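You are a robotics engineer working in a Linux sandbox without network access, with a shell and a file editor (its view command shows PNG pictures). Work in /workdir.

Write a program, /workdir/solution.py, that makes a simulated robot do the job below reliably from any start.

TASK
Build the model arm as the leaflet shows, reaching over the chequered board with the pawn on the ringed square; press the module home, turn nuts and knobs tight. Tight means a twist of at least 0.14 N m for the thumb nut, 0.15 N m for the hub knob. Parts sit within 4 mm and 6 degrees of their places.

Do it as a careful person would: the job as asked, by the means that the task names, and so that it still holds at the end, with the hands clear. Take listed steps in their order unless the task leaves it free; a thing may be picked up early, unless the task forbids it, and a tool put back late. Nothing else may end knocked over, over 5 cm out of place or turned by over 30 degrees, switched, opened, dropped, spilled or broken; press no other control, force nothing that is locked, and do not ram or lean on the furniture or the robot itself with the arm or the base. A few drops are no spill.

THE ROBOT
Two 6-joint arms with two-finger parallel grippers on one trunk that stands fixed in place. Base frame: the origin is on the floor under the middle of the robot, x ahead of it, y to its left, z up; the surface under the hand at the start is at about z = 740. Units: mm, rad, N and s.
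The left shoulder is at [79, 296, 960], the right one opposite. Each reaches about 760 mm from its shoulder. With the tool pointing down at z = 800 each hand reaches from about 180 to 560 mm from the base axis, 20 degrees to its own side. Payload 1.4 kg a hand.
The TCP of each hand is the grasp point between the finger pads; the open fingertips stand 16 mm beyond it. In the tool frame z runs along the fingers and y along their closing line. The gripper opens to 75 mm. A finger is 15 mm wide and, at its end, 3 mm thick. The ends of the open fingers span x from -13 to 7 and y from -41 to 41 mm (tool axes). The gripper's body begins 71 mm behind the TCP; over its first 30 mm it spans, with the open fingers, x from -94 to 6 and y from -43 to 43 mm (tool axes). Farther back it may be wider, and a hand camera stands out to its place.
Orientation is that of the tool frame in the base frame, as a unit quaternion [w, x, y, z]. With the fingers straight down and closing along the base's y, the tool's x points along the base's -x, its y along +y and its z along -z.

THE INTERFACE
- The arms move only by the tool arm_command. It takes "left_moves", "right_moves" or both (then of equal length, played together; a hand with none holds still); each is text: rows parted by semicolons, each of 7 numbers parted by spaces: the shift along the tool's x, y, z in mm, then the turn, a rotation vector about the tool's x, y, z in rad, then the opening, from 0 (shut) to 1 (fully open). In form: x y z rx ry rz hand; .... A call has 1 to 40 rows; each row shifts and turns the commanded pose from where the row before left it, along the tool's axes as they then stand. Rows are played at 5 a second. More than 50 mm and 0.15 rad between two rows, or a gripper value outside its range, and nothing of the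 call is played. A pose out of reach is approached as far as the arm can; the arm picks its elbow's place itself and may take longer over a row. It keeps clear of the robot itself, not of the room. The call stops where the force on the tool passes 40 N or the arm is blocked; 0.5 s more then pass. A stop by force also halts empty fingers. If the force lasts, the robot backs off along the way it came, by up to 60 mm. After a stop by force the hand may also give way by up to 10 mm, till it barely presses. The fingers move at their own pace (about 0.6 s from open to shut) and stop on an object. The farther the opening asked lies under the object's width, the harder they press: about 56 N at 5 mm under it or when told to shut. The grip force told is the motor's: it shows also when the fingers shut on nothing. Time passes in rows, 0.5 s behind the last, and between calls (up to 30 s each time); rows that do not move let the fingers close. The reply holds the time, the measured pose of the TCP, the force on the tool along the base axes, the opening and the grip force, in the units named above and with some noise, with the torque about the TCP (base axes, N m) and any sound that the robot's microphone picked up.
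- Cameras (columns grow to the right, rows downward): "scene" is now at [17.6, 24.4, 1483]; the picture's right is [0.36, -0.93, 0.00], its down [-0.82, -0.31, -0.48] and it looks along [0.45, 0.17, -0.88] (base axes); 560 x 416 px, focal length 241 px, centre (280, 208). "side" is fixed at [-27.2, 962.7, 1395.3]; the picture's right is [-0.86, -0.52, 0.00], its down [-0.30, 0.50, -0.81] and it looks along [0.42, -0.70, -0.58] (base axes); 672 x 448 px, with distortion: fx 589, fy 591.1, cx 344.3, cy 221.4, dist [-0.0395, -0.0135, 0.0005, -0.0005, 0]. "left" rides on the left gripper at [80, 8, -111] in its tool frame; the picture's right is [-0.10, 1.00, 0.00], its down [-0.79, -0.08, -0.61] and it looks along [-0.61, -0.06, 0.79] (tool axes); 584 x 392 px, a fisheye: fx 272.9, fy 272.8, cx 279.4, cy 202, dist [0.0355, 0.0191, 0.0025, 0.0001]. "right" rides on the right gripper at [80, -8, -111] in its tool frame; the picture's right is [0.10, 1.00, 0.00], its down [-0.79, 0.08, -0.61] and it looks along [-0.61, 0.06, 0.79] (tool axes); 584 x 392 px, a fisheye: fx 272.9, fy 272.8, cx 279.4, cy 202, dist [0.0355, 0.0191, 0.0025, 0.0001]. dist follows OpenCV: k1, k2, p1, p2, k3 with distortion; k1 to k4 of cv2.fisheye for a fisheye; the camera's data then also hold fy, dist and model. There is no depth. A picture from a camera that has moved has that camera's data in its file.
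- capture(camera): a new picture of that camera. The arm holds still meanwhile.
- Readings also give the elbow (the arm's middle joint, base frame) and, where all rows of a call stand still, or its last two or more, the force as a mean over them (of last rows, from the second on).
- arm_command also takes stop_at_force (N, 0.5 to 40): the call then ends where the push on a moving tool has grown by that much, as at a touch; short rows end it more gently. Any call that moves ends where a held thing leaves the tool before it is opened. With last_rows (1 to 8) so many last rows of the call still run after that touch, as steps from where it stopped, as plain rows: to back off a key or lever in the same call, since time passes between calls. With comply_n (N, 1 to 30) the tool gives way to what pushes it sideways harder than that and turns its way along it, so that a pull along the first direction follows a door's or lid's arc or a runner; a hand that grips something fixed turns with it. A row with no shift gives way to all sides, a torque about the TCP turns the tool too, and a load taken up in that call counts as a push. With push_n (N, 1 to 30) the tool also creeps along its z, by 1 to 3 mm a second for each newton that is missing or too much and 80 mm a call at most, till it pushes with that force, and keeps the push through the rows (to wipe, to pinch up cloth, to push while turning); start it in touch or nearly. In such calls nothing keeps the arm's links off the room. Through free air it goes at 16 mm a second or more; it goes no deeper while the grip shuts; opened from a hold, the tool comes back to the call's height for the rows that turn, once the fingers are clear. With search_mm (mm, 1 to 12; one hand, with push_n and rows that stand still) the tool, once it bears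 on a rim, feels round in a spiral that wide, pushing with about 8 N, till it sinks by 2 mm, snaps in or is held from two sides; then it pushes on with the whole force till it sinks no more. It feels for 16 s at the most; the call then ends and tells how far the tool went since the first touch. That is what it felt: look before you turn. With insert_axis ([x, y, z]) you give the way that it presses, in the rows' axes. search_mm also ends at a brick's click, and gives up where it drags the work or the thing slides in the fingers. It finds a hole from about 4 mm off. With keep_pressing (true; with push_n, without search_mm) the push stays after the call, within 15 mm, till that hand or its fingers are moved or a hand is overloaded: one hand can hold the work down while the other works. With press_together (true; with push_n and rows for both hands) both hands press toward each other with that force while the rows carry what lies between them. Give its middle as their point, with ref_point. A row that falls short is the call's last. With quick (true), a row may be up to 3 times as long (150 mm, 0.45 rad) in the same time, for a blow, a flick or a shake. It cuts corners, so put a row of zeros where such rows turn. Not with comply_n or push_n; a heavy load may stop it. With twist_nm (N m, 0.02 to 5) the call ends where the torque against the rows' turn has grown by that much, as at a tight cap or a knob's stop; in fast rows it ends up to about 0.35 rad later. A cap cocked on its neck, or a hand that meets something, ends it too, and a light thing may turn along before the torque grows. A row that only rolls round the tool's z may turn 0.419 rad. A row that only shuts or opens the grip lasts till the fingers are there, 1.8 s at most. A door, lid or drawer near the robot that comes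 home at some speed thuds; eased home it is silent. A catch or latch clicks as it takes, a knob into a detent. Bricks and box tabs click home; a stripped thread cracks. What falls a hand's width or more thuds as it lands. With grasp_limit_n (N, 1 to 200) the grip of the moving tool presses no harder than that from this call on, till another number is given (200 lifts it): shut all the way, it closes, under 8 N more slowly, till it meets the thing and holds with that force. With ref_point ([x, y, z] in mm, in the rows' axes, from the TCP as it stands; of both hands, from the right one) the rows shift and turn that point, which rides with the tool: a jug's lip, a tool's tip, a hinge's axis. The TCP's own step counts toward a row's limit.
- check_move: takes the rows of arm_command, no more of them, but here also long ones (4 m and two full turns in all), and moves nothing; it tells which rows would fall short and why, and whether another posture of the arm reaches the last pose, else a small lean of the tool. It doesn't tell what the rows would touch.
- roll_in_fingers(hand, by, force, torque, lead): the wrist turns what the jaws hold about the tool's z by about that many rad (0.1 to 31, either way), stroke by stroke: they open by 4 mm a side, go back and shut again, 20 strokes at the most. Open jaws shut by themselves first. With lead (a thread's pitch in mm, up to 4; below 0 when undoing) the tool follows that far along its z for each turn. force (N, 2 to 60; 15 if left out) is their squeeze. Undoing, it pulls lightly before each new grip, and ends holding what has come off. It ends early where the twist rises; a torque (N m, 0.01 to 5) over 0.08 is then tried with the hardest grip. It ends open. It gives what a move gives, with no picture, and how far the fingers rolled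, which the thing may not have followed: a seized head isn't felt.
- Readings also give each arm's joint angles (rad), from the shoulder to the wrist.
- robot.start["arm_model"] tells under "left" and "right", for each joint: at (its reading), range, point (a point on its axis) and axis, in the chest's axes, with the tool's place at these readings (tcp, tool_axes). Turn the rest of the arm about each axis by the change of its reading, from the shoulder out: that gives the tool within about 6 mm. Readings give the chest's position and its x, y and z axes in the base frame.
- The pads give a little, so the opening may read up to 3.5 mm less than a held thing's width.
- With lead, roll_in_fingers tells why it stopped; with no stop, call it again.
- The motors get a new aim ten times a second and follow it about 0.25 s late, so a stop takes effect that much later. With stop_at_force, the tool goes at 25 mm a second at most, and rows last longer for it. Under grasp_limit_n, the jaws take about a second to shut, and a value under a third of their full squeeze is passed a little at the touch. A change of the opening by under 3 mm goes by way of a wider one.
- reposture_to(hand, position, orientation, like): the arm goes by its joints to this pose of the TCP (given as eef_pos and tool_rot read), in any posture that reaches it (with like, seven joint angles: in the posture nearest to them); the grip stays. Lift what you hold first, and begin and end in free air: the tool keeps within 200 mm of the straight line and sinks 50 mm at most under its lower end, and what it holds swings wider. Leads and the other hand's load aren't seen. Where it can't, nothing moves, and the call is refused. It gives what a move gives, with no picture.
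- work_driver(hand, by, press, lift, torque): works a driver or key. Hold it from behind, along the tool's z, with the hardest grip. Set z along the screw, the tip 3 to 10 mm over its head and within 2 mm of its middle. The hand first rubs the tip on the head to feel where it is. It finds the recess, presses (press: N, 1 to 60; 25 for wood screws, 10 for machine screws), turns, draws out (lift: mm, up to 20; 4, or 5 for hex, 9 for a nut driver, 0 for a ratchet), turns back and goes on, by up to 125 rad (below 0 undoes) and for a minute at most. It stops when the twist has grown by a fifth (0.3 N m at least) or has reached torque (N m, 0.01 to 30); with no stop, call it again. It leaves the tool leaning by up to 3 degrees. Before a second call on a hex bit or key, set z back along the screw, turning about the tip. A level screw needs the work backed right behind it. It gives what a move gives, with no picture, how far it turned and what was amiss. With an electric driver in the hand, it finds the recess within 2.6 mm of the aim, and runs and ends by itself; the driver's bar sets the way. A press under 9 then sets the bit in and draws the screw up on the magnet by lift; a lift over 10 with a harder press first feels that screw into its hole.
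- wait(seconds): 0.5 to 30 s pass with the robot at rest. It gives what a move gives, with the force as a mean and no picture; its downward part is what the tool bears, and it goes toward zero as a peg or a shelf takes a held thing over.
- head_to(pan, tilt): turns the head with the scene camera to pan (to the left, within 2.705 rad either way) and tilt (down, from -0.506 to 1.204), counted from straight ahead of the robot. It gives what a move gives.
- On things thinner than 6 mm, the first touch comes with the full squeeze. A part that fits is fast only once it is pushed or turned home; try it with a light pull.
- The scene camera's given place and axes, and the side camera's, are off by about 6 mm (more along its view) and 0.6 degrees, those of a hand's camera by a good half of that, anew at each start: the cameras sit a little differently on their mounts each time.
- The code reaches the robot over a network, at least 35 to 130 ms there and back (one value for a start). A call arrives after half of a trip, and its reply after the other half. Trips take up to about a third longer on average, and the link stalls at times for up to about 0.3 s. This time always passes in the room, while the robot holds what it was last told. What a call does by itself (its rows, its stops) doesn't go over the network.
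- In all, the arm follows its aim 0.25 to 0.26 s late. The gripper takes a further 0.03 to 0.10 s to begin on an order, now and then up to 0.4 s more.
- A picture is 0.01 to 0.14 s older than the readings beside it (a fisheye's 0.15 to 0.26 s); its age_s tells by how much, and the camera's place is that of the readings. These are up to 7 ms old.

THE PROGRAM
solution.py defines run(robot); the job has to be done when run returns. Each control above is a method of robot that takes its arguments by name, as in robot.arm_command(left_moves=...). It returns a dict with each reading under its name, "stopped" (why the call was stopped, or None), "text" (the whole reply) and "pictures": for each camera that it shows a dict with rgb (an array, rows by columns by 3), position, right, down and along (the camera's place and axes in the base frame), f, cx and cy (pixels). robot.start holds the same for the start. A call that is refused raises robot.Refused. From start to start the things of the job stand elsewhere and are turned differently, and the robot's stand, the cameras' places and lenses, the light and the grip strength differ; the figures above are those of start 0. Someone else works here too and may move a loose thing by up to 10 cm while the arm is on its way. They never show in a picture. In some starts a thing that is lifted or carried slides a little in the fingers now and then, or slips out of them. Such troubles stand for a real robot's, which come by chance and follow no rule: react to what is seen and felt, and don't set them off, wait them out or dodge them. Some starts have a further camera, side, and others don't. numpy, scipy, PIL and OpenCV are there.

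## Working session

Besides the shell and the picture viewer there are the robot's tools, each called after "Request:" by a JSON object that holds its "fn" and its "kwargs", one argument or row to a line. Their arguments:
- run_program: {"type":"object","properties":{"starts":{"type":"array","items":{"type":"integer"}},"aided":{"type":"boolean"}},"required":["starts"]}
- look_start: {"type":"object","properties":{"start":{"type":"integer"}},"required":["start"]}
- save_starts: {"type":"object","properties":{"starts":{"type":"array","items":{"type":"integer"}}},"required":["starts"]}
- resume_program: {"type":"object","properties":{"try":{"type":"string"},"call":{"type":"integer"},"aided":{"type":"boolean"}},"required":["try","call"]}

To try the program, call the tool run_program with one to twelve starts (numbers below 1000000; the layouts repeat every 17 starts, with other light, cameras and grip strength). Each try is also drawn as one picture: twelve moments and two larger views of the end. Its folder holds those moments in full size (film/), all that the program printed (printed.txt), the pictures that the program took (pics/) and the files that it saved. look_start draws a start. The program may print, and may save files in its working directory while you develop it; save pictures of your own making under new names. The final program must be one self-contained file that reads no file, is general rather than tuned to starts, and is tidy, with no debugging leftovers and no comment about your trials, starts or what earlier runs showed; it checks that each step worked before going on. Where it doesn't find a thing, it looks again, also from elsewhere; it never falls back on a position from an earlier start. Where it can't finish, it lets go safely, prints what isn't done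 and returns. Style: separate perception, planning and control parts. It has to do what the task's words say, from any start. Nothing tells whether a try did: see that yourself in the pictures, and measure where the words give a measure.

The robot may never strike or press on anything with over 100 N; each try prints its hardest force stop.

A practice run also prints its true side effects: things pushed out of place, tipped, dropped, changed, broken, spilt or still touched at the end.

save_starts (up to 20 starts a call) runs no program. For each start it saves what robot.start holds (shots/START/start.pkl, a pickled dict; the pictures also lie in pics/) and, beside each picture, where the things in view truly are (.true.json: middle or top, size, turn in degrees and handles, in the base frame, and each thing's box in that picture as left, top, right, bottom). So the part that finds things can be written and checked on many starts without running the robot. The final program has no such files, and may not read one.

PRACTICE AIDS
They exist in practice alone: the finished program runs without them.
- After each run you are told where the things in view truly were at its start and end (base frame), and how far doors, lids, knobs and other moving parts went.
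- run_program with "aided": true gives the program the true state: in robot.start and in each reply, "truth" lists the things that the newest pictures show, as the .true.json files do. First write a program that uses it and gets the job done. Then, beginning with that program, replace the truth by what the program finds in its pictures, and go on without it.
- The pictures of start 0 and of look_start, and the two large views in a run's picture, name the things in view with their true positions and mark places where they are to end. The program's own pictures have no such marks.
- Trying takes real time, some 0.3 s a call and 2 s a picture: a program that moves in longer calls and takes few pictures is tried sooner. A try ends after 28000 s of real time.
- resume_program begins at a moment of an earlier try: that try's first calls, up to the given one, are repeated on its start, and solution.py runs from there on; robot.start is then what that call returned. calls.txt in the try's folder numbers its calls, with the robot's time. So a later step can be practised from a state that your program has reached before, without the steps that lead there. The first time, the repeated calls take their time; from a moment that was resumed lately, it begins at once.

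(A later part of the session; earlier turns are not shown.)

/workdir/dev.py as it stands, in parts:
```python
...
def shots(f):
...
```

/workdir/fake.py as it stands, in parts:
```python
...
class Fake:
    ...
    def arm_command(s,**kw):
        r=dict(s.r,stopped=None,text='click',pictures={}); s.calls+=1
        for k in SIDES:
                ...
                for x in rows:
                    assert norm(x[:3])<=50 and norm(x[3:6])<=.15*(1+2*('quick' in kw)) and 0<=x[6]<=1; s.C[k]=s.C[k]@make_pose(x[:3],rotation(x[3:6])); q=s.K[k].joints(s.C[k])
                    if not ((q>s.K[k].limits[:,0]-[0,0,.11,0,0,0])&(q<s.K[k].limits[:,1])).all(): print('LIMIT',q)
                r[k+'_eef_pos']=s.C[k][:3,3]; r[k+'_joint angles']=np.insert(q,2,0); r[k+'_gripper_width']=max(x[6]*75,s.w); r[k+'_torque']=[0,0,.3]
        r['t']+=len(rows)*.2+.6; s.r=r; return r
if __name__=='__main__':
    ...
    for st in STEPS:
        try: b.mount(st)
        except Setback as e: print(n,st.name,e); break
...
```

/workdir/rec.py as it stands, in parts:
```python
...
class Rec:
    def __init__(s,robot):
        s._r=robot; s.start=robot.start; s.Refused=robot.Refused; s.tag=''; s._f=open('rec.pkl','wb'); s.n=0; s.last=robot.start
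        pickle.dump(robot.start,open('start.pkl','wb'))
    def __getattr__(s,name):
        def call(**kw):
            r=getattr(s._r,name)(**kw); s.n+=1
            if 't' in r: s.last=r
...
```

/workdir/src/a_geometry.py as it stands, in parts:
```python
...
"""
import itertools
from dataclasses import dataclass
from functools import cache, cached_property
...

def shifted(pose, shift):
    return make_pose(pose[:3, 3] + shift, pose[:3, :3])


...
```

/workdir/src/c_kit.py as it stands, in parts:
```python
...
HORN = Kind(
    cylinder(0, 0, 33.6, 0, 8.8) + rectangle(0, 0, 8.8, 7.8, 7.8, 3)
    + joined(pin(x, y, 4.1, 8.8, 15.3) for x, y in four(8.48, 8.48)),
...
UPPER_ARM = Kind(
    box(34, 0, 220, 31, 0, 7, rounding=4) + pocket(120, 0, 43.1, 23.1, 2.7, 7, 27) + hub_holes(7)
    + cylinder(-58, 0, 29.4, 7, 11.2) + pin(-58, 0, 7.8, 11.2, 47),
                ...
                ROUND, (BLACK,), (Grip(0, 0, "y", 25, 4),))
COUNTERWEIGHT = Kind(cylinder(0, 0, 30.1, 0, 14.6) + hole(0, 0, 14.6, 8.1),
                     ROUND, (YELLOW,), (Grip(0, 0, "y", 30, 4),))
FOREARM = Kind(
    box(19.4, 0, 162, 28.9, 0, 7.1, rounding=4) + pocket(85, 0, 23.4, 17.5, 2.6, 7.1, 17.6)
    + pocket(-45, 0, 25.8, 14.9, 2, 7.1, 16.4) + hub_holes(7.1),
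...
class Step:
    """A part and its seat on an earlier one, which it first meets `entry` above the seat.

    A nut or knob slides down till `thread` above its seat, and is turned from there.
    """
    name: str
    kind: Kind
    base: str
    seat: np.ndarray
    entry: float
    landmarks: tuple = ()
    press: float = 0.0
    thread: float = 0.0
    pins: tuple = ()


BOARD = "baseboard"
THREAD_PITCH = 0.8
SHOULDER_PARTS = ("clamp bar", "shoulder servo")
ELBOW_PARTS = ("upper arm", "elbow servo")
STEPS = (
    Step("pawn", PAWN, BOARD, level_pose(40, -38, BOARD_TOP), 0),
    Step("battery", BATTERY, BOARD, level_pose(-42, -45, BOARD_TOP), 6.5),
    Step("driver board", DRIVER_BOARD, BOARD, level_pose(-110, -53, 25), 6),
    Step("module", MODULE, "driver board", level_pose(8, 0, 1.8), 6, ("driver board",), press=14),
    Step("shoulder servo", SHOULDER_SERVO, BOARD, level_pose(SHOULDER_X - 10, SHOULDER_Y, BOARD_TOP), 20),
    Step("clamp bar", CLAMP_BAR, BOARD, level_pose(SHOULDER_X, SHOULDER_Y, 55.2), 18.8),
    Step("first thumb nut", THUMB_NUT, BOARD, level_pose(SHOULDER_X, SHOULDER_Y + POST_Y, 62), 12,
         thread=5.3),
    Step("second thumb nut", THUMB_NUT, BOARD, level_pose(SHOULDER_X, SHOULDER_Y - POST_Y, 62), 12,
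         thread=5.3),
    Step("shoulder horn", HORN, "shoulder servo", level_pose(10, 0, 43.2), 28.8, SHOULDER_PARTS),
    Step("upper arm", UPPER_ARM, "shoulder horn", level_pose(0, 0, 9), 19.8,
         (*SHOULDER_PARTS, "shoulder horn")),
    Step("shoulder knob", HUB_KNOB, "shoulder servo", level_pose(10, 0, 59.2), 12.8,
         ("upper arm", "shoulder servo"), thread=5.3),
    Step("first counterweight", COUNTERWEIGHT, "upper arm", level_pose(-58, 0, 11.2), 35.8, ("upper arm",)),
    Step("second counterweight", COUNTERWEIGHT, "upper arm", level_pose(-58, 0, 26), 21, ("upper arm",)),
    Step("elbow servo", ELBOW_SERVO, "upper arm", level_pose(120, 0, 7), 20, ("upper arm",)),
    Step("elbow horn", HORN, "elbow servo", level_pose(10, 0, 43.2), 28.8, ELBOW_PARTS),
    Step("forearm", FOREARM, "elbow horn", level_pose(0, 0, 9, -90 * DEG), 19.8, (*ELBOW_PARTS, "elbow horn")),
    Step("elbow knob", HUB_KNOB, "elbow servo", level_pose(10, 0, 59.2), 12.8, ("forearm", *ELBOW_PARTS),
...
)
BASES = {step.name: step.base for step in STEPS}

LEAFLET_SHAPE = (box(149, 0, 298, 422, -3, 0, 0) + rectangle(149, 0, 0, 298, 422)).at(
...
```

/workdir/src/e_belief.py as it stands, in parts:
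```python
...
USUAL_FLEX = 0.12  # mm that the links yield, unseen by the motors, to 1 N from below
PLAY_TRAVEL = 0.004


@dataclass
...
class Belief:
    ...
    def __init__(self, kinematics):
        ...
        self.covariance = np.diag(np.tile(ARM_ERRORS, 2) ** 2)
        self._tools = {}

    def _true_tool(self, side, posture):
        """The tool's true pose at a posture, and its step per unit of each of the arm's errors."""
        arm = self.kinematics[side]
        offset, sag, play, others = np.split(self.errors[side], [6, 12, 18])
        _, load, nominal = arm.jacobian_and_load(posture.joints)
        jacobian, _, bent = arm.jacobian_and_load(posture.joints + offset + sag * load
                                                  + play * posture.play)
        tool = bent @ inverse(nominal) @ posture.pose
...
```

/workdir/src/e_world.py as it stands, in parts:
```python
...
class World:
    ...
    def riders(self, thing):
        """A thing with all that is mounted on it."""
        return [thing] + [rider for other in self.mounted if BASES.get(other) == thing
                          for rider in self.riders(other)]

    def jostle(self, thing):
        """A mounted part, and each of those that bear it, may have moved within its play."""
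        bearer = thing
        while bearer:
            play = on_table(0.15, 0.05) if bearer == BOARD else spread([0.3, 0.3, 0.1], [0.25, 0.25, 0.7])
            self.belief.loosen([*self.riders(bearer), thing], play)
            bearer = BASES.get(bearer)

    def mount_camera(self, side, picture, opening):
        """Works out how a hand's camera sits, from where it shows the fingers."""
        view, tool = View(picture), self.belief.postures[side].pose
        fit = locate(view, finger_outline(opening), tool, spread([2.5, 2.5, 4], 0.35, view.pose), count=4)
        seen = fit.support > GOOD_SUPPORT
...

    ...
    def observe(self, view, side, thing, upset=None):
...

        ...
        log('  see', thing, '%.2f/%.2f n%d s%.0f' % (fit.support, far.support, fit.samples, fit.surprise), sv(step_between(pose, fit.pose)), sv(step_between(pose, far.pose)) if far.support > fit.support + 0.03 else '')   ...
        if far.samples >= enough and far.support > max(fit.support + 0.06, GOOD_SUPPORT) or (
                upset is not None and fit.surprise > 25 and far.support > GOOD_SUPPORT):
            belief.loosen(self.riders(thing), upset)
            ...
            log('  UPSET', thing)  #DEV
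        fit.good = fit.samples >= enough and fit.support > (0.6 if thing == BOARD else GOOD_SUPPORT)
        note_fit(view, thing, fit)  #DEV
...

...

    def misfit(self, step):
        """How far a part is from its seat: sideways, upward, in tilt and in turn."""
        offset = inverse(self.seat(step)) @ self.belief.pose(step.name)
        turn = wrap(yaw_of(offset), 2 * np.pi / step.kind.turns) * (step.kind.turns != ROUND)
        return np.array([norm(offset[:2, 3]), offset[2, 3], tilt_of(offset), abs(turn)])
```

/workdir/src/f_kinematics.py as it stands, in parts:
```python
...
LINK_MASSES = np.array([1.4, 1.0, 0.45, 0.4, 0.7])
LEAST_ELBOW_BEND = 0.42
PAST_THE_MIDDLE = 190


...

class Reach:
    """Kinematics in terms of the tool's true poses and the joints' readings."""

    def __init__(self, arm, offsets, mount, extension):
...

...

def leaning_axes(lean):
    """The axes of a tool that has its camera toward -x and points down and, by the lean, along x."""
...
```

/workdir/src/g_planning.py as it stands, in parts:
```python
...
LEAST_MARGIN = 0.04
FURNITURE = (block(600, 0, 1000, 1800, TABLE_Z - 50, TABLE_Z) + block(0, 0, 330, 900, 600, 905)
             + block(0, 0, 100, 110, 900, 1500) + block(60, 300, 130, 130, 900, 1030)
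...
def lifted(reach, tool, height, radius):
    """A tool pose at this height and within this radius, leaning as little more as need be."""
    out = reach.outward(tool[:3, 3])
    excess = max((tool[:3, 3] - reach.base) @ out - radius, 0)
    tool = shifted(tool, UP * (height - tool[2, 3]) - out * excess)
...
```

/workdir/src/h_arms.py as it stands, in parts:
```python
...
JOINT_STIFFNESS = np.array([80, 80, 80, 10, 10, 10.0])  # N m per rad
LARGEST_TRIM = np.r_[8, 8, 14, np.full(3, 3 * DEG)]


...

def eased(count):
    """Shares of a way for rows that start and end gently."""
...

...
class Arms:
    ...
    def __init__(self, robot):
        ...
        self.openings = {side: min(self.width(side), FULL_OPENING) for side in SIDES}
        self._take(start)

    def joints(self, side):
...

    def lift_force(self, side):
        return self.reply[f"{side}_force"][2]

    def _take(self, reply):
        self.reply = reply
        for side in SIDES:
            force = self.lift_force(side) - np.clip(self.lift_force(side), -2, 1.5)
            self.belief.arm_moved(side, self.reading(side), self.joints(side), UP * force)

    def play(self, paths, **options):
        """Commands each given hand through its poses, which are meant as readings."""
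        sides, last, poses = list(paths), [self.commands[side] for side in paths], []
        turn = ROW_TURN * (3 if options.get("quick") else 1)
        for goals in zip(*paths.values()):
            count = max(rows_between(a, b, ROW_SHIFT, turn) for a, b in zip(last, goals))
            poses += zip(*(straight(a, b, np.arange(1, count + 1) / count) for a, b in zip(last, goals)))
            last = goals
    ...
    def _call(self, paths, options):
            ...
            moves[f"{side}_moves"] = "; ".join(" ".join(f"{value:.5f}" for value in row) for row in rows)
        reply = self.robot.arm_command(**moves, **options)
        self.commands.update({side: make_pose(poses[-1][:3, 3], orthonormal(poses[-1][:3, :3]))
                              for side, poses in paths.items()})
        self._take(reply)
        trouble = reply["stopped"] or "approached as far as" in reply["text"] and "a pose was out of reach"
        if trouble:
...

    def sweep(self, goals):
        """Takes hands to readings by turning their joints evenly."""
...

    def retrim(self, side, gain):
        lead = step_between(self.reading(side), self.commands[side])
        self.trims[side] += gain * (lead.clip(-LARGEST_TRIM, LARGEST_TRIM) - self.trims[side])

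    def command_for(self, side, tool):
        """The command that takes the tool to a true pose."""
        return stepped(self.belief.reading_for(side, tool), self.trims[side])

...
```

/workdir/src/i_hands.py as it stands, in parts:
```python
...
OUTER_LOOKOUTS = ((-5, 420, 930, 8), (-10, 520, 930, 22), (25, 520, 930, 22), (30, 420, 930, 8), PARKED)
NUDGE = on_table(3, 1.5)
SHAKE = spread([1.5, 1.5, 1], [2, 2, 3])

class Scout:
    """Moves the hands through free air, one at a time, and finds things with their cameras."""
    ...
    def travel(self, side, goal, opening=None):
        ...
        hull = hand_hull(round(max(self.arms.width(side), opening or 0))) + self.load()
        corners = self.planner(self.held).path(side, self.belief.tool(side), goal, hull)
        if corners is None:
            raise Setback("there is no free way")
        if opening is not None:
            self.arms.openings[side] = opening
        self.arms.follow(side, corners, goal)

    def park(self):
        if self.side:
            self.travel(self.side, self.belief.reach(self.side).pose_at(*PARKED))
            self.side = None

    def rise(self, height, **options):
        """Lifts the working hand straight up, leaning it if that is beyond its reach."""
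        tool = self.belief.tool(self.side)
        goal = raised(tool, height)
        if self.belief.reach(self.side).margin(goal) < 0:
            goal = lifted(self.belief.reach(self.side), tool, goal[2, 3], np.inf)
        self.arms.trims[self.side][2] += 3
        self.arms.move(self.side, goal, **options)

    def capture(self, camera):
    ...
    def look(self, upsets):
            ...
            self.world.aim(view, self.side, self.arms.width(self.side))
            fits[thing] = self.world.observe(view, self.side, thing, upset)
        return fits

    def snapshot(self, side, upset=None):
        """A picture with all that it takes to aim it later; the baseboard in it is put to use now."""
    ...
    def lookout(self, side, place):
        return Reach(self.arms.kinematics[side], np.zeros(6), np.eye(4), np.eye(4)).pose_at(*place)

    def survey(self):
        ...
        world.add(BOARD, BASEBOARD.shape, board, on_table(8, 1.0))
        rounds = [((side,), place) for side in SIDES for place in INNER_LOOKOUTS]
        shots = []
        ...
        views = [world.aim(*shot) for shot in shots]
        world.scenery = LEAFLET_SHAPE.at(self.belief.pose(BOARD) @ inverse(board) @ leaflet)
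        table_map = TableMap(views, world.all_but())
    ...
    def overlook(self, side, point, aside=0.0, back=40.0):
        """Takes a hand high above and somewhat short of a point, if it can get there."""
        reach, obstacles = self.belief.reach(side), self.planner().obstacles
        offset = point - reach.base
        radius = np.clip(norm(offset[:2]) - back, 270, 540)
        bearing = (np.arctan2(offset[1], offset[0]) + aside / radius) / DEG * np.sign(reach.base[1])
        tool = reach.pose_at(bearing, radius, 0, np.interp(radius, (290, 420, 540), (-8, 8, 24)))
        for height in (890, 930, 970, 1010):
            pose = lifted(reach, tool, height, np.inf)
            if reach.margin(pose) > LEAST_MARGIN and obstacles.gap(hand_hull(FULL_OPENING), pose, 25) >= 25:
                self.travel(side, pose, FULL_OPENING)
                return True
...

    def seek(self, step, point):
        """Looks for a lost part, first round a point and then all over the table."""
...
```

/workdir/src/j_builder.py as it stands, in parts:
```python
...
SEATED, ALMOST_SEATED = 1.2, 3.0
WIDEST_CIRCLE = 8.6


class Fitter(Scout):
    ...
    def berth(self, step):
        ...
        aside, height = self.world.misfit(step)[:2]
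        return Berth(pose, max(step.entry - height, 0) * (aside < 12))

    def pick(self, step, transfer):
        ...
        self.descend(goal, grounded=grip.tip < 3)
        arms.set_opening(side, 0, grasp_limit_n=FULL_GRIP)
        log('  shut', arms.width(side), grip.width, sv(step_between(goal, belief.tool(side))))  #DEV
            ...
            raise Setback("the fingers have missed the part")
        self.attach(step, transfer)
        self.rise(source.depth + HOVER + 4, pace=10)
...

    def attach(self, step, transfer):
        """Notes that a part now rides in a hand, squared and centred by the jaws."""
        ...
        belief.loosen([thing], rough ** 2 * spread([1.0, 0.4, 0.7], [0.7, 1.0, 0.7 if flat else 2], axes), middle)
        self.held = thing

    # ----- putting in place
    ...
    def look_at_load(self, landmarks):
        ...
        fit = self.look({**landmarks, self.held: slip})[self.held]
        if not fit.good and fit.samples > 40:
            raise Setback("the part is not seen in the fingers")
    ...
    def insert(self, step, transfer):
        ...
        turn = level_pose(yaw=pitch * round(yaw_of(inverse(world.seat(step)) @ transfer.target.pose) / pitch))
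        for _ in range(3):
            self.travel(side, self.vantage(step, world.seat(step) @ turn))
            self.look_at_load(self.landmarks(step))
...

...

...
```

```bash
cd /workdir; cp -r src v/src_014; cat > ed.py <<'E'
def sub(f,*pairs):
    p='/workdir/src/'+f; s=open(p).read()
    for a,b in zip(pairs[::2],pairs[1::2]):
        if isinstance(a,tuple):
            i=s.index(a[0]); j=s.index(a[1],i+1) if a[1] else len(s); s=s[:i]+b+s[j:]
        else:
            assert s.count(a)==1,(f,s.count(a),a); s=s.replace(a,b)
    open(p,'w').write(s)
E
python - <<'E'
from ed import sub
sub('a_geometry.py','''def shifted(pose, shift):''','''def levelled(pose):
    return level_pose(*pose[:3, 3], yaw_of(pose))


def shifted(pose, shift):''')
sub('c_kit.py','cylinder(0, 0, 33.6, 0, 8.8)','cylinder(0, 0, 33.9, 0, 8.8)','box(34, 0, 220, 31, 0, 7,','box(34, 0, 220, 31.2, 0, 7,','30.1, 0, 14.6','30.3, 0, 14.6','162, 28.9,','162, 29.2,',
('''    """A part and its seat on an earlier one''','BASES = '),'''    """A part and its seat on an earlier one, which it first meets `entry` above the seat.

    A part that is pressed or screwed home slides down only till `drive` above its seat.
    `hurdle` is how much higher than the entry it has to pass on its way there.
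    """
    name: str
    kind: Kind
    base: str
    seat: np.ndarray
    entry: float
    landmarks: tuple = ()
    drive: float = 0.0
    hurdle: float = 0.0
    pins: tuple = ()


BOARD = "baseboard"
SCREWED = (THUMB_NUT, HUB_KNOB)
LINKS = (UPPER_ARM, FOREARM)
SHOULDER_PARTS = ("clamp bar", "shoulder servo")
ELBOW_PARTS = ("upper arm", "elbow servo")
STEPS = (
    Step("pawn", PAWN, BOARD, level_pose(40, -38, BOARD_TOP), 0),
    Step("battery", BATTERY, BOARD, level_pose(-42, -45, BOARD_TOP), 6.5),
    Step("driver board", DRIVER_BOARD, BOARD, level_pose(-110, -53, 25), 6),
    Step("module", MODULE, "driver board", level_pose(8, 0, 1.8), 6, ("driver board",), drive=2),
    Step("shoulder servo", SHOULDER_SERVO, BOARD, level_pose(SHOULDER_X - 10, SHOULDER_Y, BOARD_TOP), 20),
    Step("clamp bar", CLAMP_BAR, BOARD, level_pose(SHOULDER_X, SHOULDER_Y, 55.4), 18.6, hurdle=18),
    Step("first thumb nut", THUMB_NUT, BOARD, level_pose(SHOULDER_X, SHOULDER_Y + POST_Y, 62.2), 11.8,
         drive=5.3),
    Step("second thumb nut", THUMB_NUT, BOARD, level_pose(SHOULDER_X, SHOULDER_Y - POST_Y, 62.2), 11.8,
         drive=5.3),
    Step("shoulder horn", HORN, "shoulder servo", level_pose(10, 0, 43.5), 28.5, SHOULDER_PARTS),
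    Step("upper arm", UPPER_ARM, "shoulder servo", level_pose(10, 0, 53.1), 18.9,
         (*SHOULDER_PARTS, "shoulder horn")),
    Step("shoulder knob", HUB_KNOB, "shoulder servo", level_pose(10, 0, 60.2), 11.8,
         ("upper arm", "shoulder servo"), drive=5.3),
    Step("first counterweight", COUNTERWEIGHT, "upper arm", level_pose(-58, 0, 12), 35, ("upper arm",)),
    Step("second counterweight", COUNTERWEIGHT, "upper arm", level_pose(-58, 0, 27), 20, ("upper arm",)),
    Step("elbow servo", ELBOW_SERVO, "upper arm", level_pose(120, 0, 7), 20, ("upper arm",)),
    Step("elbow horn", HORN, "elbow servo", level_pose(10, 0, 43.5), 28.5, ELBOW_PARTS),
    Step("forearm", FOREARM, "elbow servo", level_pose(10, 0, 53.1, -90 * DEG), 18.9,
         (*ELBOW_PARTS, "elbow horn")),
    Step("elbow knob", HUB_KNOB, "elbow servo", level_pose(10, 0, 60.2), 11.8, ("forearm", *ELBOW_PARTS),
         drive=5.3),
    Step("model gripper", MODEL_GRIPPER, "forearm", level_pose(85, 0, -57.2), 75, ("forearm",)),
    Step("finger servo", FINGER_SERVO, "forearm", level_pose(-45, 0, 7.4), 9, ("forearm",)),
    Step("push rod", PUSH_ROD, "forearm", level_pose(20, 0, 34.2), 10.4,
         ("forearm", "finger servo", "model gripper"), pins=("finger servo", "model gripper")),
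)
''','''BASES = {step.name: step.base for step in STEPS}
''','''STEP_OF = {step.name: step for step in STEPS}


def leaflet_pose(thing):
    """The pose on the baseboard that the leaflet shows for a part."""
    return np.eye(4) if thing == BOARD else leaflet_pose(STEP_OF[thing].base) @ STEP_OF[thing].seat

''')
sub('e_belief.py','''PLAY_TRAVEL = 0.004
''','''PLAY_TRAVEL = 0.004
MID_REACH_ERROR = 2.0  # in the middle of its reach an arm reads the tool's place this well
''','''        self._tools = {}

''','''        self._tools = {}
        for side, arm in kinematics.items():
            middle = arm.pose_at(0, 370, 930, 0)
            rates = np.zeros((3, len(self.covariance)))
            rates[:, self.rows[side]] = self._true_tool(side, Posture(middle, arm.joints(middle), 0, 0 * UP))[1][:3]
            shared = rates @ self.covariance
            self.covariance -= shared.T @ np.linalg.solve(shared @ rates.T + np.eye(3) * MID_REACH_ERROR ** 2, shared)

''')
sub('e_world.py','if BASES.get(other) == thing','if other != BOARD and STEP_OF[other].base == thing',
('''        bearer = thing
''','    def mount_camera'),'''        bearer = thing
        while bearer != BOARD:
            step = STEP_OF[bearer]
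            self.belief.loosen(self.riders(bearer), spread([0.3, 0.3, 0.1], [0.25, 0.25, 0.7]))
            self.belief.measure(bearer, step.base, self.belief.pose(step.base) @ step.seat,
                                spread([1.8, 1.8, 1.2], [2.5, 2.5, 9]))
            bearer = step.base
        self.belief.loosen(self.riders(BOARD), on_table(0.15, 0.05))

''','''        if far.samples >= enough and far.support > max(fit.support + 0.06, GOOD_SUPPORT) or (
''','''        gain = 0.04 + (far.samples + 1) ** -0.5 if thing in self.mounted else 0.06
        if far.samples >= enough and far.support > max(fit.support + gain, GOOD_SUPPORT) or (
''','(0.6 if thing == BOARD else GOOD_SUPPORT)','GOOD_SUPPORT + 0.05 * (thing == BOARD)',
('    def misfit(self',None),'''    def misfit(self, step):
        """How far a part is from its seat: sideways, upward and in tilt."""
        offset = inverse(self.seat(step)) @ self.belief.pose(step.name)
        return np.array([norm(offset[:2, 3]), offset[2, 3], tilt_of(offset)])

    def skew(self, thing):
        """How far a part is turned from the way that the leaflet shows it."""
        return wrap(yaw_of(self.belief.pose(thing)) - yaw_of(self.belief.pose(BOARD) @ leaflet_pose(thing)))
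''')
sub('f_kinematics.py','''LEAST_ELBOW_BEND = 0.42
''','''LEAST_ELBOW_BEND = 0.42
TRUE_JOINT_SLACK = np.array([0, 0, 0.12, 0.02, 0, 0.02])  # how much farther the joints truly go
''',('''

class Reach:''','def leaning_axes'),'''
    def room(self, joints, slack=0.0):
        """How far the joint nearest to its end is from it."""
        return (np.minimum(joints - self.limits[:, 0], self.limits[:, 1] - joints) + slack).min(-1)

    def outward(self, point):
        return unit((point - self.base) * (1, 1, 0))

    def pose_at(self, bearing, radius, height, lean):
        """A tool pose by its bearing (degrees, toward the arm's own side) and outward lean."""
        turn = level_pose(*self.base[:2], 0, bearing * DEG * np.sign(self.base[1]))
        return turn @ make_pose((radius, 0, height), leaning_axes(lean * DEG))


class Reach:
    """Kinematics in terms of the tool's true poses and the joints' readings."""

    def __init__(self, arm, offsets, mount, extension):
        self.arm, self.offsets, self.mount, self.extension = arm, offsets, mount, extension

    def joints(self, poses):
        return self.arm.joints(inverse(self.mount) @ poses @ inverse(self.extension)) - self.offsets

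    def forward(self, joints):
        return self.mount @ self.arm.forward(joints + self.offsets) @ self.extension

    def margin(self, poses):
        """The room left to the joints, both as they read and as they truly are; negative out of reach."""
        arm, poses = self.arm, np.asarray(poses)
        own_side = poses[..., 1, 3] * np.sign(arm.base[1]) + PAST_THE_MIDDLE
        rooms = arm.room(self.joints(poses)), arm.room(arm.joints(poses), TRUE_JOINT_SLACK), own_side / 400
        return np.nan_to_num(np.min(rooms, 0), nan=-1.0)


''')
sub('g_planning.py','block(0, 0, 330, 900, 600, 905)','block(0, 0, 356, 900, 600, 915)','out = reach.outward(','out = reach.arm.outward(','- reach.base) @ out','- reach.arm.base) @ out')
sub('h_arms.py','''LARGEST_TRIM = np.r_[8, 8, 14, np.full(3, 3 * DEG)]
''','''LARGEST_TRIM = np.r_[12, 12, 14, np.full(3, 3 * DEG)]
''','''def eased(count):''','''class OutOfReach(Setback):
    """An arm has stopped short of a pose."""


def eased(count):''','''        self._take(start)
''','''        self.heard_snap = False
        self._take(start)
''',('''    def lift_force''','    def play('),'''    def lift_force(self, side):
        """The upward force on the tool, as the shoulder bears it: the elbow's friction drops out."""
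        arm, force = self.kinematics[side], self.reply[f"{side}_force"]
        points = arm.chain(self.joints(side))[0]
        lever = points[4] - points[1]
        return force[2] - arm.outward(points[4]) @ force * lever[2] / norm(lever[:2])

    def _take(self, reply):
        self.reply = reply
        self.heard_snap |= any(sound in reply["text"].partition("heard:")[2] for sound in ("snap", "click"))
        for side in SIDES:
            force = self.lift_force(side)
            self.belief.arm_moved(side, self.reading(side), self.joints(side),
                                  UP * (force - np.clip(force, -2, 1.5)))

''',('''        trouble = reply["stopped"]''','    def sweep('),'''        if reply["stopped"] or "approached as far as" in reply["text"]:
            self.commands.update({side: self.reading(side) for side in paths})
            self.trims.update({side: np.zeros(6) for side in paths})
            raise Setback(reply["stopped"]) if reply["stopped"] else OutOfReach("a pose was out of reach")

''','''        reply = self.robot.arm_command(**moves, **options)
''','''        try:
            reply = self.robot.arm_command(**moves, **options)
        except self.robot.Refused as refusal:
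            raise Setback(refusal) from refusal
''','''    def retrim(self, side, gain):
''','''    def retrim(self, side, gain):
        """Updates the trim; what lasts of it is an error in the tally of the commands."""
''','''LARGEST_TRIM) - self.trims[side])
''','''LARGEST_TRIM) - self.trims[side])
        lasting = 0.12 * self.trims[side]
        self.commands[side] = stepped(self.commands[side], -lasting)
        self.trims[side] -= lasting
''')
E
python - <<'E'
from dev import *
st,RR=record('runs/014_start3')
for c in RR:
    if c['n'] in (791,233): print(repr(c['reply']['stopped']))
for c in shots('runs/016_start1/rec.pkl'):
    if c['n']==18: print(repr(c['reply']['stopped']))
print('text' in st)
E
```

```text
'stopped in row 8 (left hand): the held thing left the tool; the commanded pose is now the measured one'
None
'stopped in row 4 (left hand): the torque grew by the amount asked; the commanded pose is now the measured one'
True
```

```bash
cd /workdir; python - <<'E'
from ed import sub
sub('i_hands.py','''NUDGE = on_table''','''HEAD_POSES = ((0.1, 0.95), (-0.15, 1.05), (0.35, 0.85))
NUDGE = on_table''','''class Scout:''','''class BoardLost(Setback):
    """The baseboard is not where it was."""


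class Scout:''',
('''        corners = self.planner(self.held).path(''','    def rise('),'''        if opening is not None:
            self.arms.openings[side] = opening
        for _ in range(3):
            corners = self.planner(self.held).path(side, self.belief.tool(side), goal, hull)
            if corners is None:
                break
            with contextlib.suppress(OutOfReach):
                return self.arms.follow(side, corners, goal)
        raise Setback("there is no free way")

    def park(self):
        if self.side:
            self.travel(self.side, self.lookout(self.side, PARKED))
            self.side = None

''','''        self.arms.move(self.side, goal, **options)
''','''        with contextlib.suppress(OutOfReach):
            self.arms.move(self.side, goal, **options)
''','''            fits[thing] = self.world.observe(view, self.side, thing, upset)
''','''            fits[thing] = self.world.observe(view, self.side, thing, upset)
            if fits[BOARD].samples > 300 and fits[BOARD].support < 0.42:
                raise BoardLost("the baseboard is not where it was")
''',('''        return Reach(self.arms''','        rounds = '),'''        return self.arms.kinematics[side].pose_at(*place)

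    def scan(self, finder):
        """The pose that a finder first makes out as the head looks round, or None."""
        for pan, tilt in HEAD_POSES:
            self.robot.head_to(pan=pan, tilt=tilt)
            pose = finder(View(self.capture("scene")))
            if pose is not None:
                return pose
        return None

    def survey(self):
        """Finds the baseboard and the parts, and learns the arms' errors on the way."""
        arms, world = self.arms, self.world
        unsure = [side for side in SIDES
                  if not world.mount_camera(side, self.robot.start["pictures"][side], arms.width(side))]
        arms.sweep({side: self.lookout(side, PARKED) for side in SIDES})
        for side in unsure:
            world.mount_camera(side, self.capture(side), arms.width(side))
        board = self.scan(find_baseboard)
        if board is None:
            raise Setback("the baseboard is nowhere to be seen")
        leaflet = self.scan(lambda view: find_leaflet(view, board))
        world.add(BOARD, BASEBOARD.shape, board, on_table(8, 1.0))
''','''        world.scenery = LEAFLET''','''        if leaflet is not None:
            world.scenery = LEAFLET''','point - reach.base','point - reach.arm.base','np.sign(reach.base[1])','np.sign(reach.arm.base[1])','tool = reach.pose_at','tool = reach.arm.pose_at',
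'''    def seek(self''','''    def refind_board(self):
        """Finds the baseboard anew, with all that is mounted on it."""
        self.park()
        belief, riders, board = self.belief, self.world.riders(BOARD), self.scan(find_baseboard)
        if board is not None:
            motion = board @ inverse(belief.pose(BOARD))
            belief.poses.update({thing: motion @ belief.pose(thing) for thing in riders})
        belief.loosen(riders, on_table(10, 1.5))
        for side in SIDES:
            if side == belief.carriers.get(self.held, side) and self.overlook(side, belief.pose(BOARD)[:3, 3]):
                self.snapshot(side, NUDGE)

    def seek(self''','self.travel(side, pose, FULL_OPENING)','self.travel(side, pose, None if self.held else FULL_OPENING)',
'obstacles.gap(hand_hull(FULL_OPENING), pose, 25) >= 25','obstacles.gap(hull, pose, 25) >= 25',
'''self.planner().obstacles
        offset = point''','''self.planner(self.held).obstacles
        hull = hand_hull(FULL_OPENING) + self.load()
        offset = point''')
sub('a_geometry.py','import itertools\n','import contextlib\nimport itertools\n')
sub('j_builder.py','''WIDEST_CIRCLE = 8.6
''','''WIDEST_CIRCLE = 7.6
PRESS_FORCES = (7, 14, 22)
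TIGHT_TWIST = 0.22  # N m, well over what the nuts and knobs need
MOST_TURNS = 11
FAINT_SUPPORT = 0.33
''','max(step.entry - height, 0) * (aside < 12)','max(step.entry + step.hurdle - height, 0) * (aside < 12)',
('''        arms.set_opening(side, 0, grasp_limit_n=FULL_GRIP)''','        self.attach('),'''        self.shut_on(grip)
''','''    def attach(self''','''    def shut_on(self, grip):
        self.arms.set_opening(self.side, 0, grasp_limit_n=FULL_GRIP)
        log('  shut', self.arms.width(self.side), grip.width)  #DEV
        if not max(grip.width - 5, 1) < self.arms.width(self.side) < grip.width + 3:
            raise Setback("the fingers have missed the part")

    def attach(self''','''        self.held = thing
''','''        self.held = thing
''','if not fit.good and fit.samples > 40:','if fit.support < FAINT_SUPPORT and fit.samples > 40:',
('''        for _ in range(3):
            self.travel(side, self.vantage(''','    def vantage('),'''        self.arms.heard_snap = False
        for _ in range(4):
            self.travel(side, self.vantage(step, world.seat(step) @ turn))
            self.look_at_load(self.landmarks(step))
            check(self, step.name)  #DEV
            seat = world.seat(step) @ turn
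            self.line_up(seat @ level_pose(z=step.entry), step.hurdle)
            if (self.feel_in(step.kind, seat @ level_pose(z=step.drive), step.entry - step.drive)
                    and (step.kind is not MODULE or self.press_home(seat))):
                break
            self.arms.relax(side)
            self.rise(step.entry + step.hurdle + HOVER - self.offset_from(seat)[2], pace=8)
            belief.loosen([self.held], spread(0.3, 0.7))
            world.jostle(step.base)
        else:
            raise Setback("the part does not go in")
        world.mounted.append(step.name)
        self.release(step, transfer.release_opening,
                     world.seat(step) @ level_pose(z=step.drive * (step.kind in SCREWED)),
                     spread([0.7, 0.7, 0.7], [1, 1, 2]), step.base, step.entry + step.hurdle)
        world.jostle(step.base)

''','raised(seat, step.entry + HOVER)), hand_hull','raised(seat, step.entry + step.hurdle + HOVER)), hand_hull',
('    def line_up(',None),'''    def line_up(self, mouth, hurdle):
        """Brings the held part over the mouth, and lowers it, correcting, till it is about to touch."""
        for _ in range(2):
            if norm(self.offset_from(mouth)[:2]) > 4:
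                self.carry(mouth @ level_pose(z=hurdle + HOVER - 2))
        for height in (6, 4, 2.5, 2, 1.5):
            self.carry(mouth @ level_pose(z=height))
            offset = self.offset_from(mouth)
            log('  line', sv(offset))  #DEV
            check(self, self.held, False)  #DEV
            if offset[2] < 4 and norm(offset[:2]) < 0.9 or offset[2] < 0.8:
                break

    def feel_in(self, kind, seat, entry):
        """Lowers the held part, and rubs it round in widening circles where it sticks.

        On the rim the hand corrects its aim; once the part is in, the hand gives way to it.
        """
        lowest = self.offset_from(seat)[2]
        radius, force, aim = 0.0, 0.0, np.zeros(3)
        for _ in range(30):
            way = 1 if radius else min(7 if lowest > entry - 1 else 12, lowest + 3.5)
            end = self.rub(kind, shifted(seat @ level_pose(z=lowest - way), aim), radius, force)
            offset = transform(inverse(seat), self.belief.pose(self.held)[:3, 3])
            astray = seat[:3, :2] @ offset[:2]
            sunk, lowest = lowest - offset[2], min(lowest, offset[2])
            inside, push = lowest < entry - 2.5, self.arms.lift_force(self.side)
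            log('  feel r%.1f' % radius, sv(self.offset_from(seat)), push, force, aim)  #DEV
            check(self, self.held, False)  #DEV
            if entry and inside and norm(astray) > 4.5 + 0.4 * radius:
                return False
            if lowest < SEATED or lowest < ALMOST_SEATED and (radius > 2 or not entry and force):
                return True
            aim += 0.5 * (astray - 0.3 * end - aim) if inside else 0.4 * (0.7 * end - astray)
            if sunk > (2 if radius else 0.55 * way):
                radius = force = 0.0
            elif not radius and push < 1.2 and force < 0.5:
                force += 0.8
            else:
                force = np.clip(force + 0.4 * ((2.2 if inside else 1.2) - push), 0.8, 4)
                radius = max(radius + 1, 1.5) * bool(entry)
            if radius > WIDEST_CIRCLE:
                break
        return kind in SCREWED and inside

    def rub(self, kind, pose, radius, force):
        """Presses the held part toward a pose, circling and twisting; returns where the circle ends."""
        arms, side = self.arms, self.side
        centre = stepped(arms.command_for(side, self.tool_for(pose)), force * arms.sag(side, pose[:3, 3]))
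        if not radius:
            arms.glide(side, centre, 4)
            return np.zeros(3)
        pivot = centre[:3, 3] + pose[:3, 3] - self.tool_for(pose)[:3, 3]
        twist = min(0.45 * radius / kind.shape.radius, 8 * DEG) * (kind.turns != ROUND)
        angles = 8.8 * radius + 0.88 * np.arange(10)
        shifts = radius * np.c_[np.cos(angles), np.sin(angles), 0 * angles]
        arms.play({side: [shifted(turned(centre, UP * twist * np.sin(1.37 * angle), pivot), shift)
                          for angle, shift in zip(angles, shifts)]})
        return shifts[-1]

    def press_home(self, seat):
        """Presses the held part harder and harder till it snaps in."""
        arms, side = self.arms, self.side
        for force in PRESS_FORCES:
            if not arms.heard_snap:
                arms.glide(side, stepped(arms.reading(side), force * arms.sag(side, seat[:3, 3])), 6)
                log('  press', force, sv(self.offset_from(seat)), arms.reply[side + '_force'])  #DEV
        return arms.heard_snap

    # ----- turning

    def screw(self, step):
        """Turns a nut or knob down, stroke by stroke, till it is tight on two strokes running."""
        arms, world = self.arms, self.world
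        grip = Grip(0, 0, "y", step.kind.grips[0].width, 6.5)
        seat = levelled(world.seat(step))
        side, first, angle = self.planner(step.name).stroke(grip, seat)
        if not angle:
            raise Setback("there is no room to turn it")
        log(' stroke', side, angle / DEG, np.arccos(-first[2, 2]) / DEG)  #DEV
        grasp, opening = inverse(seat) @ first, grip.width + 2 * STROKE_GAP
        pace = min(0.4, 22 / (44 + 200 * norm(first[:2, 2])))
        self.travel(side, raised(first, 26), opening)
        resisted = False
        for stroke in range(int(2 * np.pi * MOST_TURNS / angle)):
            if stroke % 5 == 0:
                world.jostle((*step.landmarks, BOARD)[0])
                self.look(self.landmarks(step))
                seat[:3, 3] = world.seat(step)[:3, 3]
            if stroke == 0:
                arms.move(side, raised(seat @ grasp, 20))
                self.descend(seat @ grasp, False)
            self.settle(seat @ grasp)
            self.shut_on(grip)
            stopped = self.turn(seat, grasp, *((min(angle, 0.9), 0.1) if resisted else (angle, pace)))
            check(self, step.base)  #DEV
            arms.set_opening(side, opening)
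            if stopped and resisted:
                self.belief.put(step.name, world.seat(step), spread(0.5, 1), step.base)
                return self.rise(26, rest=1)
            resisted = stopped
            self.turn_back(seat, grasp, pace)
        raise Setback("it does not get tight")

    def settle(self, goal):
        """Corrects the hand's pose if it has come to rest too far from the goal."""
        for _ in range(2):
            offset = step_between(goal, self.belief.tool(self.side))
            log('  settle', sv(offset))  #DEV
            if norm(offset[:3]) < 2.5:
                return
            self.arms.move(self.side, goal)

    def turn(self, seat, grasp, angle, pace):
        """Turns the shut hand clockwise about the seat; tells whether the twist has stopped it."""
        tools = [seat @ level_pose(z=-1.5 * share, yaw=-share * angle) @ grasp
                 for share in eased(int(angle / pace) + 1)]
        try:
            self.arms.play({self.side: [self.arms.command_for(self.side, tool) for tool in tools]},
                           quick=pace > ROW_TURN, twist_nm=TIGHT_TWIST)
        except Setback as stop:
            if "torque grew" in str(stop) or "left the tool" in str(stop):
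                return "torque grew" in str(stop)
            raise
        log('  turned', self.arms.width(self.side), sv(step_between(tools[-1], self.belief.tool(self.side))), self.arms.reply[self.side + '_torque'][2])  #DEV
        return False

    def turn_back(self, seat, grasp, pace):
        """Swings the open hand back round the seat to where its strokes begin."""
        arms, side = self.arms, self.side
        angle = wrap(-yaw_of(inverse(seat) @ self.belief.tool(side) @ inverse(grasp)) - 2) + 2
        tools = [seat @ level_pose(yaw=(share - 1) * angle) @ grasp for share in eased(int(abs(angle) / pace) + 1)]
        arms.play({side: [arms.command_for(side, tool) for tool in tools]}, quick=True)
        arms.retrim(side, 0.5)

    def straighten(self, step):
        """Turns a link, within the play of its hub, to the way that the leaflet shows it."""
        arms, belief, thing = self.arms, self.belief, step.name
        straight_pose = belief.pose(thing) @ level_pose(yaw=-self.world.skew(thing))
        transfer = self.planner(thing).transfer(step.kind, Berth(belief.pose(thing)), Berth(straight_pose))
        log(' straighten', thing, self.world.skew(thing) / DEG, transfer and (transfer.side, transfer.grip))  #DEV
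        if not transfer or transfer.grip.swing or transfer.grip.roll:
            return
        side = transfer.side
        self.travel(side, raised(belief.pose(thing) @ transfer.grasp, 30), transfer.pick_opening)
        self.look({thing: SHAKE})
        self.descend(belief.pose(thing) @ transfer.grasp, False)
        self.shut_on(transfer.grip)
        goal = belief.pose(thing) @ level_pose(yaw=-self.world.skew(thing)) @ transfer.grasp
        goal[2, 3] = belief.tool(side)[2, 3]
        for _ in range(3):
            arms.move(side, goal)
            log('  twisted', sv(step_between(goal, belief.tool(side))), arms.reply[side + '_torque'][2])  #DEV
        arms.relax(side)
        arms.set_opening(side, transfer.pick_opening)
        self.world.move(thing, belief.pose(thing) @ level_pose(yaw=-self.world.skew(thing)), on_table(0.3, 2))
        self.rise(30, rest=1)
        self.look({thing: SHAKE})
        log(' skew', self.world.skew(thing) / DEG)  #DEV
        check(self, thing)  #DEV


# =============================================================================
# Control: the job
# =============================================================================

ATTEMPTS = 6
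GROSS_MISFIT = np.array([4.5, 5.0, 8 * DEG])
LARGEST_SKEW = 1.5 * DEG


class Builder(Fitter):
    """Takes the leaflet's steps in their order, and takes each up again till it has worked."""

    def place(self, step):
        world, thing = self.world, step.name
        for _ in range(3):
            route = self.planner(thing).route(step.kind, self.berth(step), Berth(world.seat(step), step.entry + step.hurdle),
                                              world.table)
            if not route:
                break
            log('==', thing, [(t.side, round(t.cost, 1), tuple(round(x, 2) if isinstance(x, float) else x for x in vars(t.grip).values()), round(np.arcsin(-t.grasp[2, 0]) / DEG)) for t in route])  #DEV
            self.pick(step, route[0])
            if len(route) == 1:
                return self.insert(step, route[0])
            self.set_down(step, route[0].target.pose, route[0].release_opening)
        raise Setback("no hand can take it to its place")

    def inspect(self, step):
        """Looks whether a part is on its seat, in case of doubt also from other sides."""
        world, thing = self.world, step.name
        point, seen = world.seat(step)[:3, 3], False
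        for aside in (0, 70, -70):
            if aside and not self.overlook(self.side, point, aside, 10):
                continue
            fit = self.look({**self.landmarks(step), thing: spread([2, 2, 4], [4, 4, 5])})[thing]
            log(' misfit', fit.good, world.misfit(step) / (1, 1, DEG))  #DEV
            check(self, thing)  #DEV
            seen |= fit.good
            if fit.support > FAINT_SUPPORT and (np.abs(world.misfit(step)) < GROSS_MISFIT).all():
                return
        world.mounted.remove(thing)
        if not seen:
            world.lose(thing)
        raise Setback("the part does not sit right")

    def recover(self, step, setback):
        """Leaves the working hand empty and clear after a setback."""
        arms, side = self.arms, self.side
        if side:
            arms.relax(side)
            if self.held and arms.width(side) < 1.5:
                self.world.lose(self.held)
                self.held = None
            if not self.held and not arms.openings[side]:
                arms.set_opening(side, min(arms.width(side) + 12, FULL_OPENING))
            self.rise(self.berth(step).depth + 5 if self.held else 25)
        if isinstance(setback, BoardLost):
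            self.refind_board()
        if self.held:
            width = round(arms.width(side))
            spot = self.planner(self.held).resting_place(step.kind, side, inverse(self.belief.poses[self.held]),
                                                         width, self.world.table)
            if spot is None:
                raise Setback("there is no room to put the part down")
            self.set_down(step, spot.pose, min(width + 12, FULL_OPENING))

    def persist(self, action, step):
        """Does something with a step's part, and after a setback does it again."""
        trouble = None
        for _ in range(ATTEMPTS):
            try:
                if trouble:
                    self.recover(step, trouble)
                if step.name not in self.world.shapes:
                    self.seek(step, self.world.last_seen.get(step.name, self.belief.pose(BOARD)[:3, 3]))
                return action(step)
            except Setback as setback:
                trouble = setback
                log('SETBACK', step.name, setback)  #DEV
        raise trouble

    def mount(self, step):
        if step.name not in self.world.mounted:
            self.place(step)
        if step.kind in SCREWED:
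            self.screw(step)
        else:
            self.inspect(step)

    def true_up(self):
        """Straightens the links that are mounted."""
        for step in [step for step in STEPS if step.kind in LINKS and step.name in self.world.mounted] * 3:
            if abs(self.world.skew(step.name)) > LARGEST_SKEW:
                self.persist(self.straighten, step)

    def take_step(self, step):
        self.persist(self.mount, step)
        if step.kind is HUB_KNOB or step is STEPS[-1]:
            self.true_up()
''')
sub('i_hands.py',('''        belief, riders, board =''','        for side in SIDES:\n            if side == belief'),'''        belief, board = self.belief, self.scan(find_baseboard)
        self.world.move(BOARD, belief.pose(BOARD) if board is None else board, on_table(10, 1.5))
''')
sub('e_world.py','''    def jostle(self''','''    def move(self, thing, pose, doubt):
        """A thing has gone to about this pose, with all that is mounted on it."""
        riders, motion = self.riders(thing), pose @ inverse(self.belief.pose(thing))
        self.belief.poses.update({rider: motion @ self.belief.pose(rider) for rider in riders})
        self.belief.loosen(riders, doubt)

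    def jostle(self''')
E
cat > devrun.py <<'E'
from dev import *
import traceback
class Late(BaseException): pass
def go(b,R,first=0,last=99,cap=2100):
    out=[]
    R.cap=cap; R.Late=Late
    for i,step in list(enumerate(STEPS))[first:last]:
        save_state(b,i); t0=R.last['t']
        try: b.take_step(step); out.append('%d:%.0f'%(i,R.last['t']-t0))
        except Late: out.append('%d LATE'%i); break
        except Setback as e:
            out.append('%d FAIL %s'%(i,e)); log('FAIL',step.name,e); save_state(b,i+100); break
        except Exception:
            log(traceback.format_exc()); out.append('%d CRASH'%i); break
    else:
        save_state(b,min(last,len(STEPS)))
    print(' '.join(out)); R.cap=1e9
    try: b.park()
    except Exception as e: log('park',e)
def number(): return int(os.getcwd().split('start')[-1])
E
sed -i "s/s.n=0; s.last=robot.start/s.n=0; s.last=robot.start; s.cap=1e9; s.truth=None/; s/^            r=getattr(s._r,name)/            if s.last['t']>s.cap: raise s.Late()\n            r=getattr(s._r,name)/" rec.py
python - <<'E'
s=open('fake.py').read()
s=s.replace("text='click'","text='heard: snap'").replace("        r['t']+=len","        if 'twist_nm' in kw:\n            s.k=getattr(s,'k',0)+1\n            if s.k%6 in (5,0): r['stopped']='torque grew'\n        r['t']+=len").replace('b.mount(st)','b.take_step(st)').replace("'quick' in kw","kw.get('quick',0)")
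open('fake.py','w').write(s)
E
python fake.py 0 6
```

```text
 stroke left 200.0 0.0
 stroke left 200.0 24.000000000000004
 stroke left 200.0 0.0
 stroke left 200.0 7.999999999999981
0 t 840.5999999999993 66 477 cpu 18.50109314918518
 stroke left 200.0 1.2074182697257333e-06
 stroke left 200.0 24.000000000000036
 stroke left 200.0 1.2074182697257333e-06
 stroke left 169.99999999999997 8.000000000000071
6 t 858.7999999999997 66 480 cpu 18.14363431930542
```

```bash
cd /workdir; python - <<'E'
from ed import sub
sub('j_builder.py',('''        except Setback as stop:''','        log(\'  turned'),'''        except OutOfReach:
            pass
        except Setback as stop:
            if "torque grew" in str(stop):
                return True
            if "left the tool" not in str(stop):
                raise
''','''        arms.play({side: [arms.command_for(side, tool) for tool in tools]}, quick=True)
        arms.retrim(side, 0.5)
''','''        with contextlib.suppress(OutOfReach):
            arms.play({side: [arms.command_for(side, tool) for tool in tools]}, quick=True)
            arms.retrim(side, 0.5)
''',('''        point, seen = world.seat''','    def recover'),'''        point, best = world.seat(step)[:3, 3], 0.0
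        drive = np.array([0, step.drive / 2, 0])
        for aside in (0, 70, -70):
            if aside and not self.overlook(self.side, point, aside, 10):
                continue
            fit = self.look({**self.landmarks(step), thing: spread([2, 2, 4], [4, 4, 5])})[thing]
            log(' misfit', fit.good, world.misfit(step) / (1, 1, DEG))  #DEV
            check(self, thing)  #DEV
            best = max(best, fit.support)
            seated = (np.abs(world.misfit(step) - drive) < GROSS_MISFIT + drive).all()
            if seated and best > GOOD_SUPPORT - 0.08 * bool(aside):
                return
        world.mounted.remove(thing)
        if best < GOOD_SUPPORT:
            world.lose(thing)
        raise Setback("the part does not sit right")

    def note_drop(self, step):
        """Works out where to look for a part that has left the fingers."""
        world, self.held = self.world, None
        if world.misfit(step)[0] < 6:
            self.belief.put(step.name, world.seat(step) @ level_pose(z=step.drive), spread(1, 2), step.base)
            world.mounted.append(step.name)
        elif self.berth(step).depth == STAND_DEPTH:
            self.belief.put(step.name, raised(self.belief.pose(STAND), STAND_FLOOR), spread(1, 2), STAND)
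        else:
            world.lose(step.name)

''','''                self.world.lose(self.held)
                self.held = None
''','''                self.note_drop(step)
''')
E
cat > t53.py <<'E'
from dev import *
i,b=load_state('runs/014_start6/state_1039.pkl',None); st=STEPS[i]; w=b.world
P=b.planner(st.name); t0=time.time(); r=P.route(st.kind,b.berth(st),Berth(w.seat(st),st.entry),w.table); print(time.time()-t0,[(t.side,t.cost,t.grip) for t in r])
print(b.belief.pose(st.name)[:3,3],yaw_of(b.belief.pose(st.name))/DEG,b.belief.pose(BOARD)[:3,3],w.scenery.bounds[0])
t=r[0]; T=raised(b.belief.pose(st.name)@t.approach,16); hull=hand_hull(12)+st.kind.shape.at(inverse(t.grasp)); re=P.reaches[t.side]
print(re.joints(T),hull.height,P.obstacles.gap(hull,T,16))
for rise in (10,40,70,100,140,190):
    for rad in (np.inf,420,320):
        V=lifted(re,T,785+hull.height+rise,rad)
        print(rise,rad,'%.2f'%re.margin(V),[round(P.obstacles.gap(hull,re.forward(j),16)) for j in np.linspace(re.joints(T),re.joints(V),12)] if re.margin(V)>-1 else '')
E
python t53.py
```

```text
6.048717021942139 [('left', np.float64(1.2595567867036008), Grip(x=55, y=0, across='y', width=12, tip=1.2, cost=np.float64(1.1), swing=0.0, roll=0.0)), ('left', np.float64(0.07091412742382389), Grip(x=0, y=0, across='y', width=12, tip=1.2, cost=np.float64(0.0), swing=0.0, roll=0.0))]
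[571.88  50.32 740.  ] 88.35503946037596 [429.5  135.07 739.99] [[ 628.9   -61.74  738.64]
 [ 791.51  364.46 1006.98]]
[0.23 1.29 0.65 1.11 1.33 1.7 ] 44.38749177160774 6.181826635260336
10 inf 0.32 [6, 5, 5, 3, 2, 1, 0, -1, -1, -2, 2, 4]
10 420 0.36 [6, 3, 6, 10, 7, 9, 10, 3, -3, -2, -3, -1]
10 320 0.42 [6, 2, 9, 6, 11, 3, -3, -3, 8, 7, -5, 16]
40 inf 0.32 [6, 4, 3, 1, 0, -1, -2, 3, 4, 7, 8, 11]
40 420 0.36 [6, 3, 8, 8, 10, 11, 14, 8, 0, -9, -9, 7]
40 320 0.42 [6, 5, 11, 14, 14, 5, -6, -3, 14, 6, -5, 16]
70 inf 0.18 [6, 4, 2, 0, -2, 2, 4, 7, 9, 12, 16, 16]
70 420 0.36 [6, 5, 7, 7, 9, 14, 15, 11, 3, -2, -2, -2]
70 320 0.42 [6, 8, 10, 14, 16, 6, -4, -4, -3, -2, -5, 11]
100 inf 0.32 [6, 3, 1, -1, 1, 5, 6, 10, 16, 16, 16, 16]
100 420 0.36 [6, 5, 5, 6, 11, 11, 12, 3, -4, -4, 0, 9]
100 320 0.42 [6, 8, 10, 16, 16, 6, -4, -3, 13, 2, 0, 13]
140 inf 0.10 [6, 3, 0, -2, 6, 7, 13, 16, 16, 16, 16, 16]
140 420 0.23 [6, 4, 3, 8, 8, 8, -1, -6, 5, 16, 16, 16]
140 320 0.34 [6, 7, 9, 15, 13, -2, -6, 10, 16, 16, 16, 16]
190 inf 0.25 [6, 2, -1, 1, 8, 15, 16, 16, 16, 16, 16, 16]
190 420 0.19 [6, 4, 3, 6, 3, -1, 0, 8, 16, 16, 16, 16]
190 320 0.15 [6, 5, 10, 12, -2, -4, 16, 16, 16, 16, 16, 16]
```

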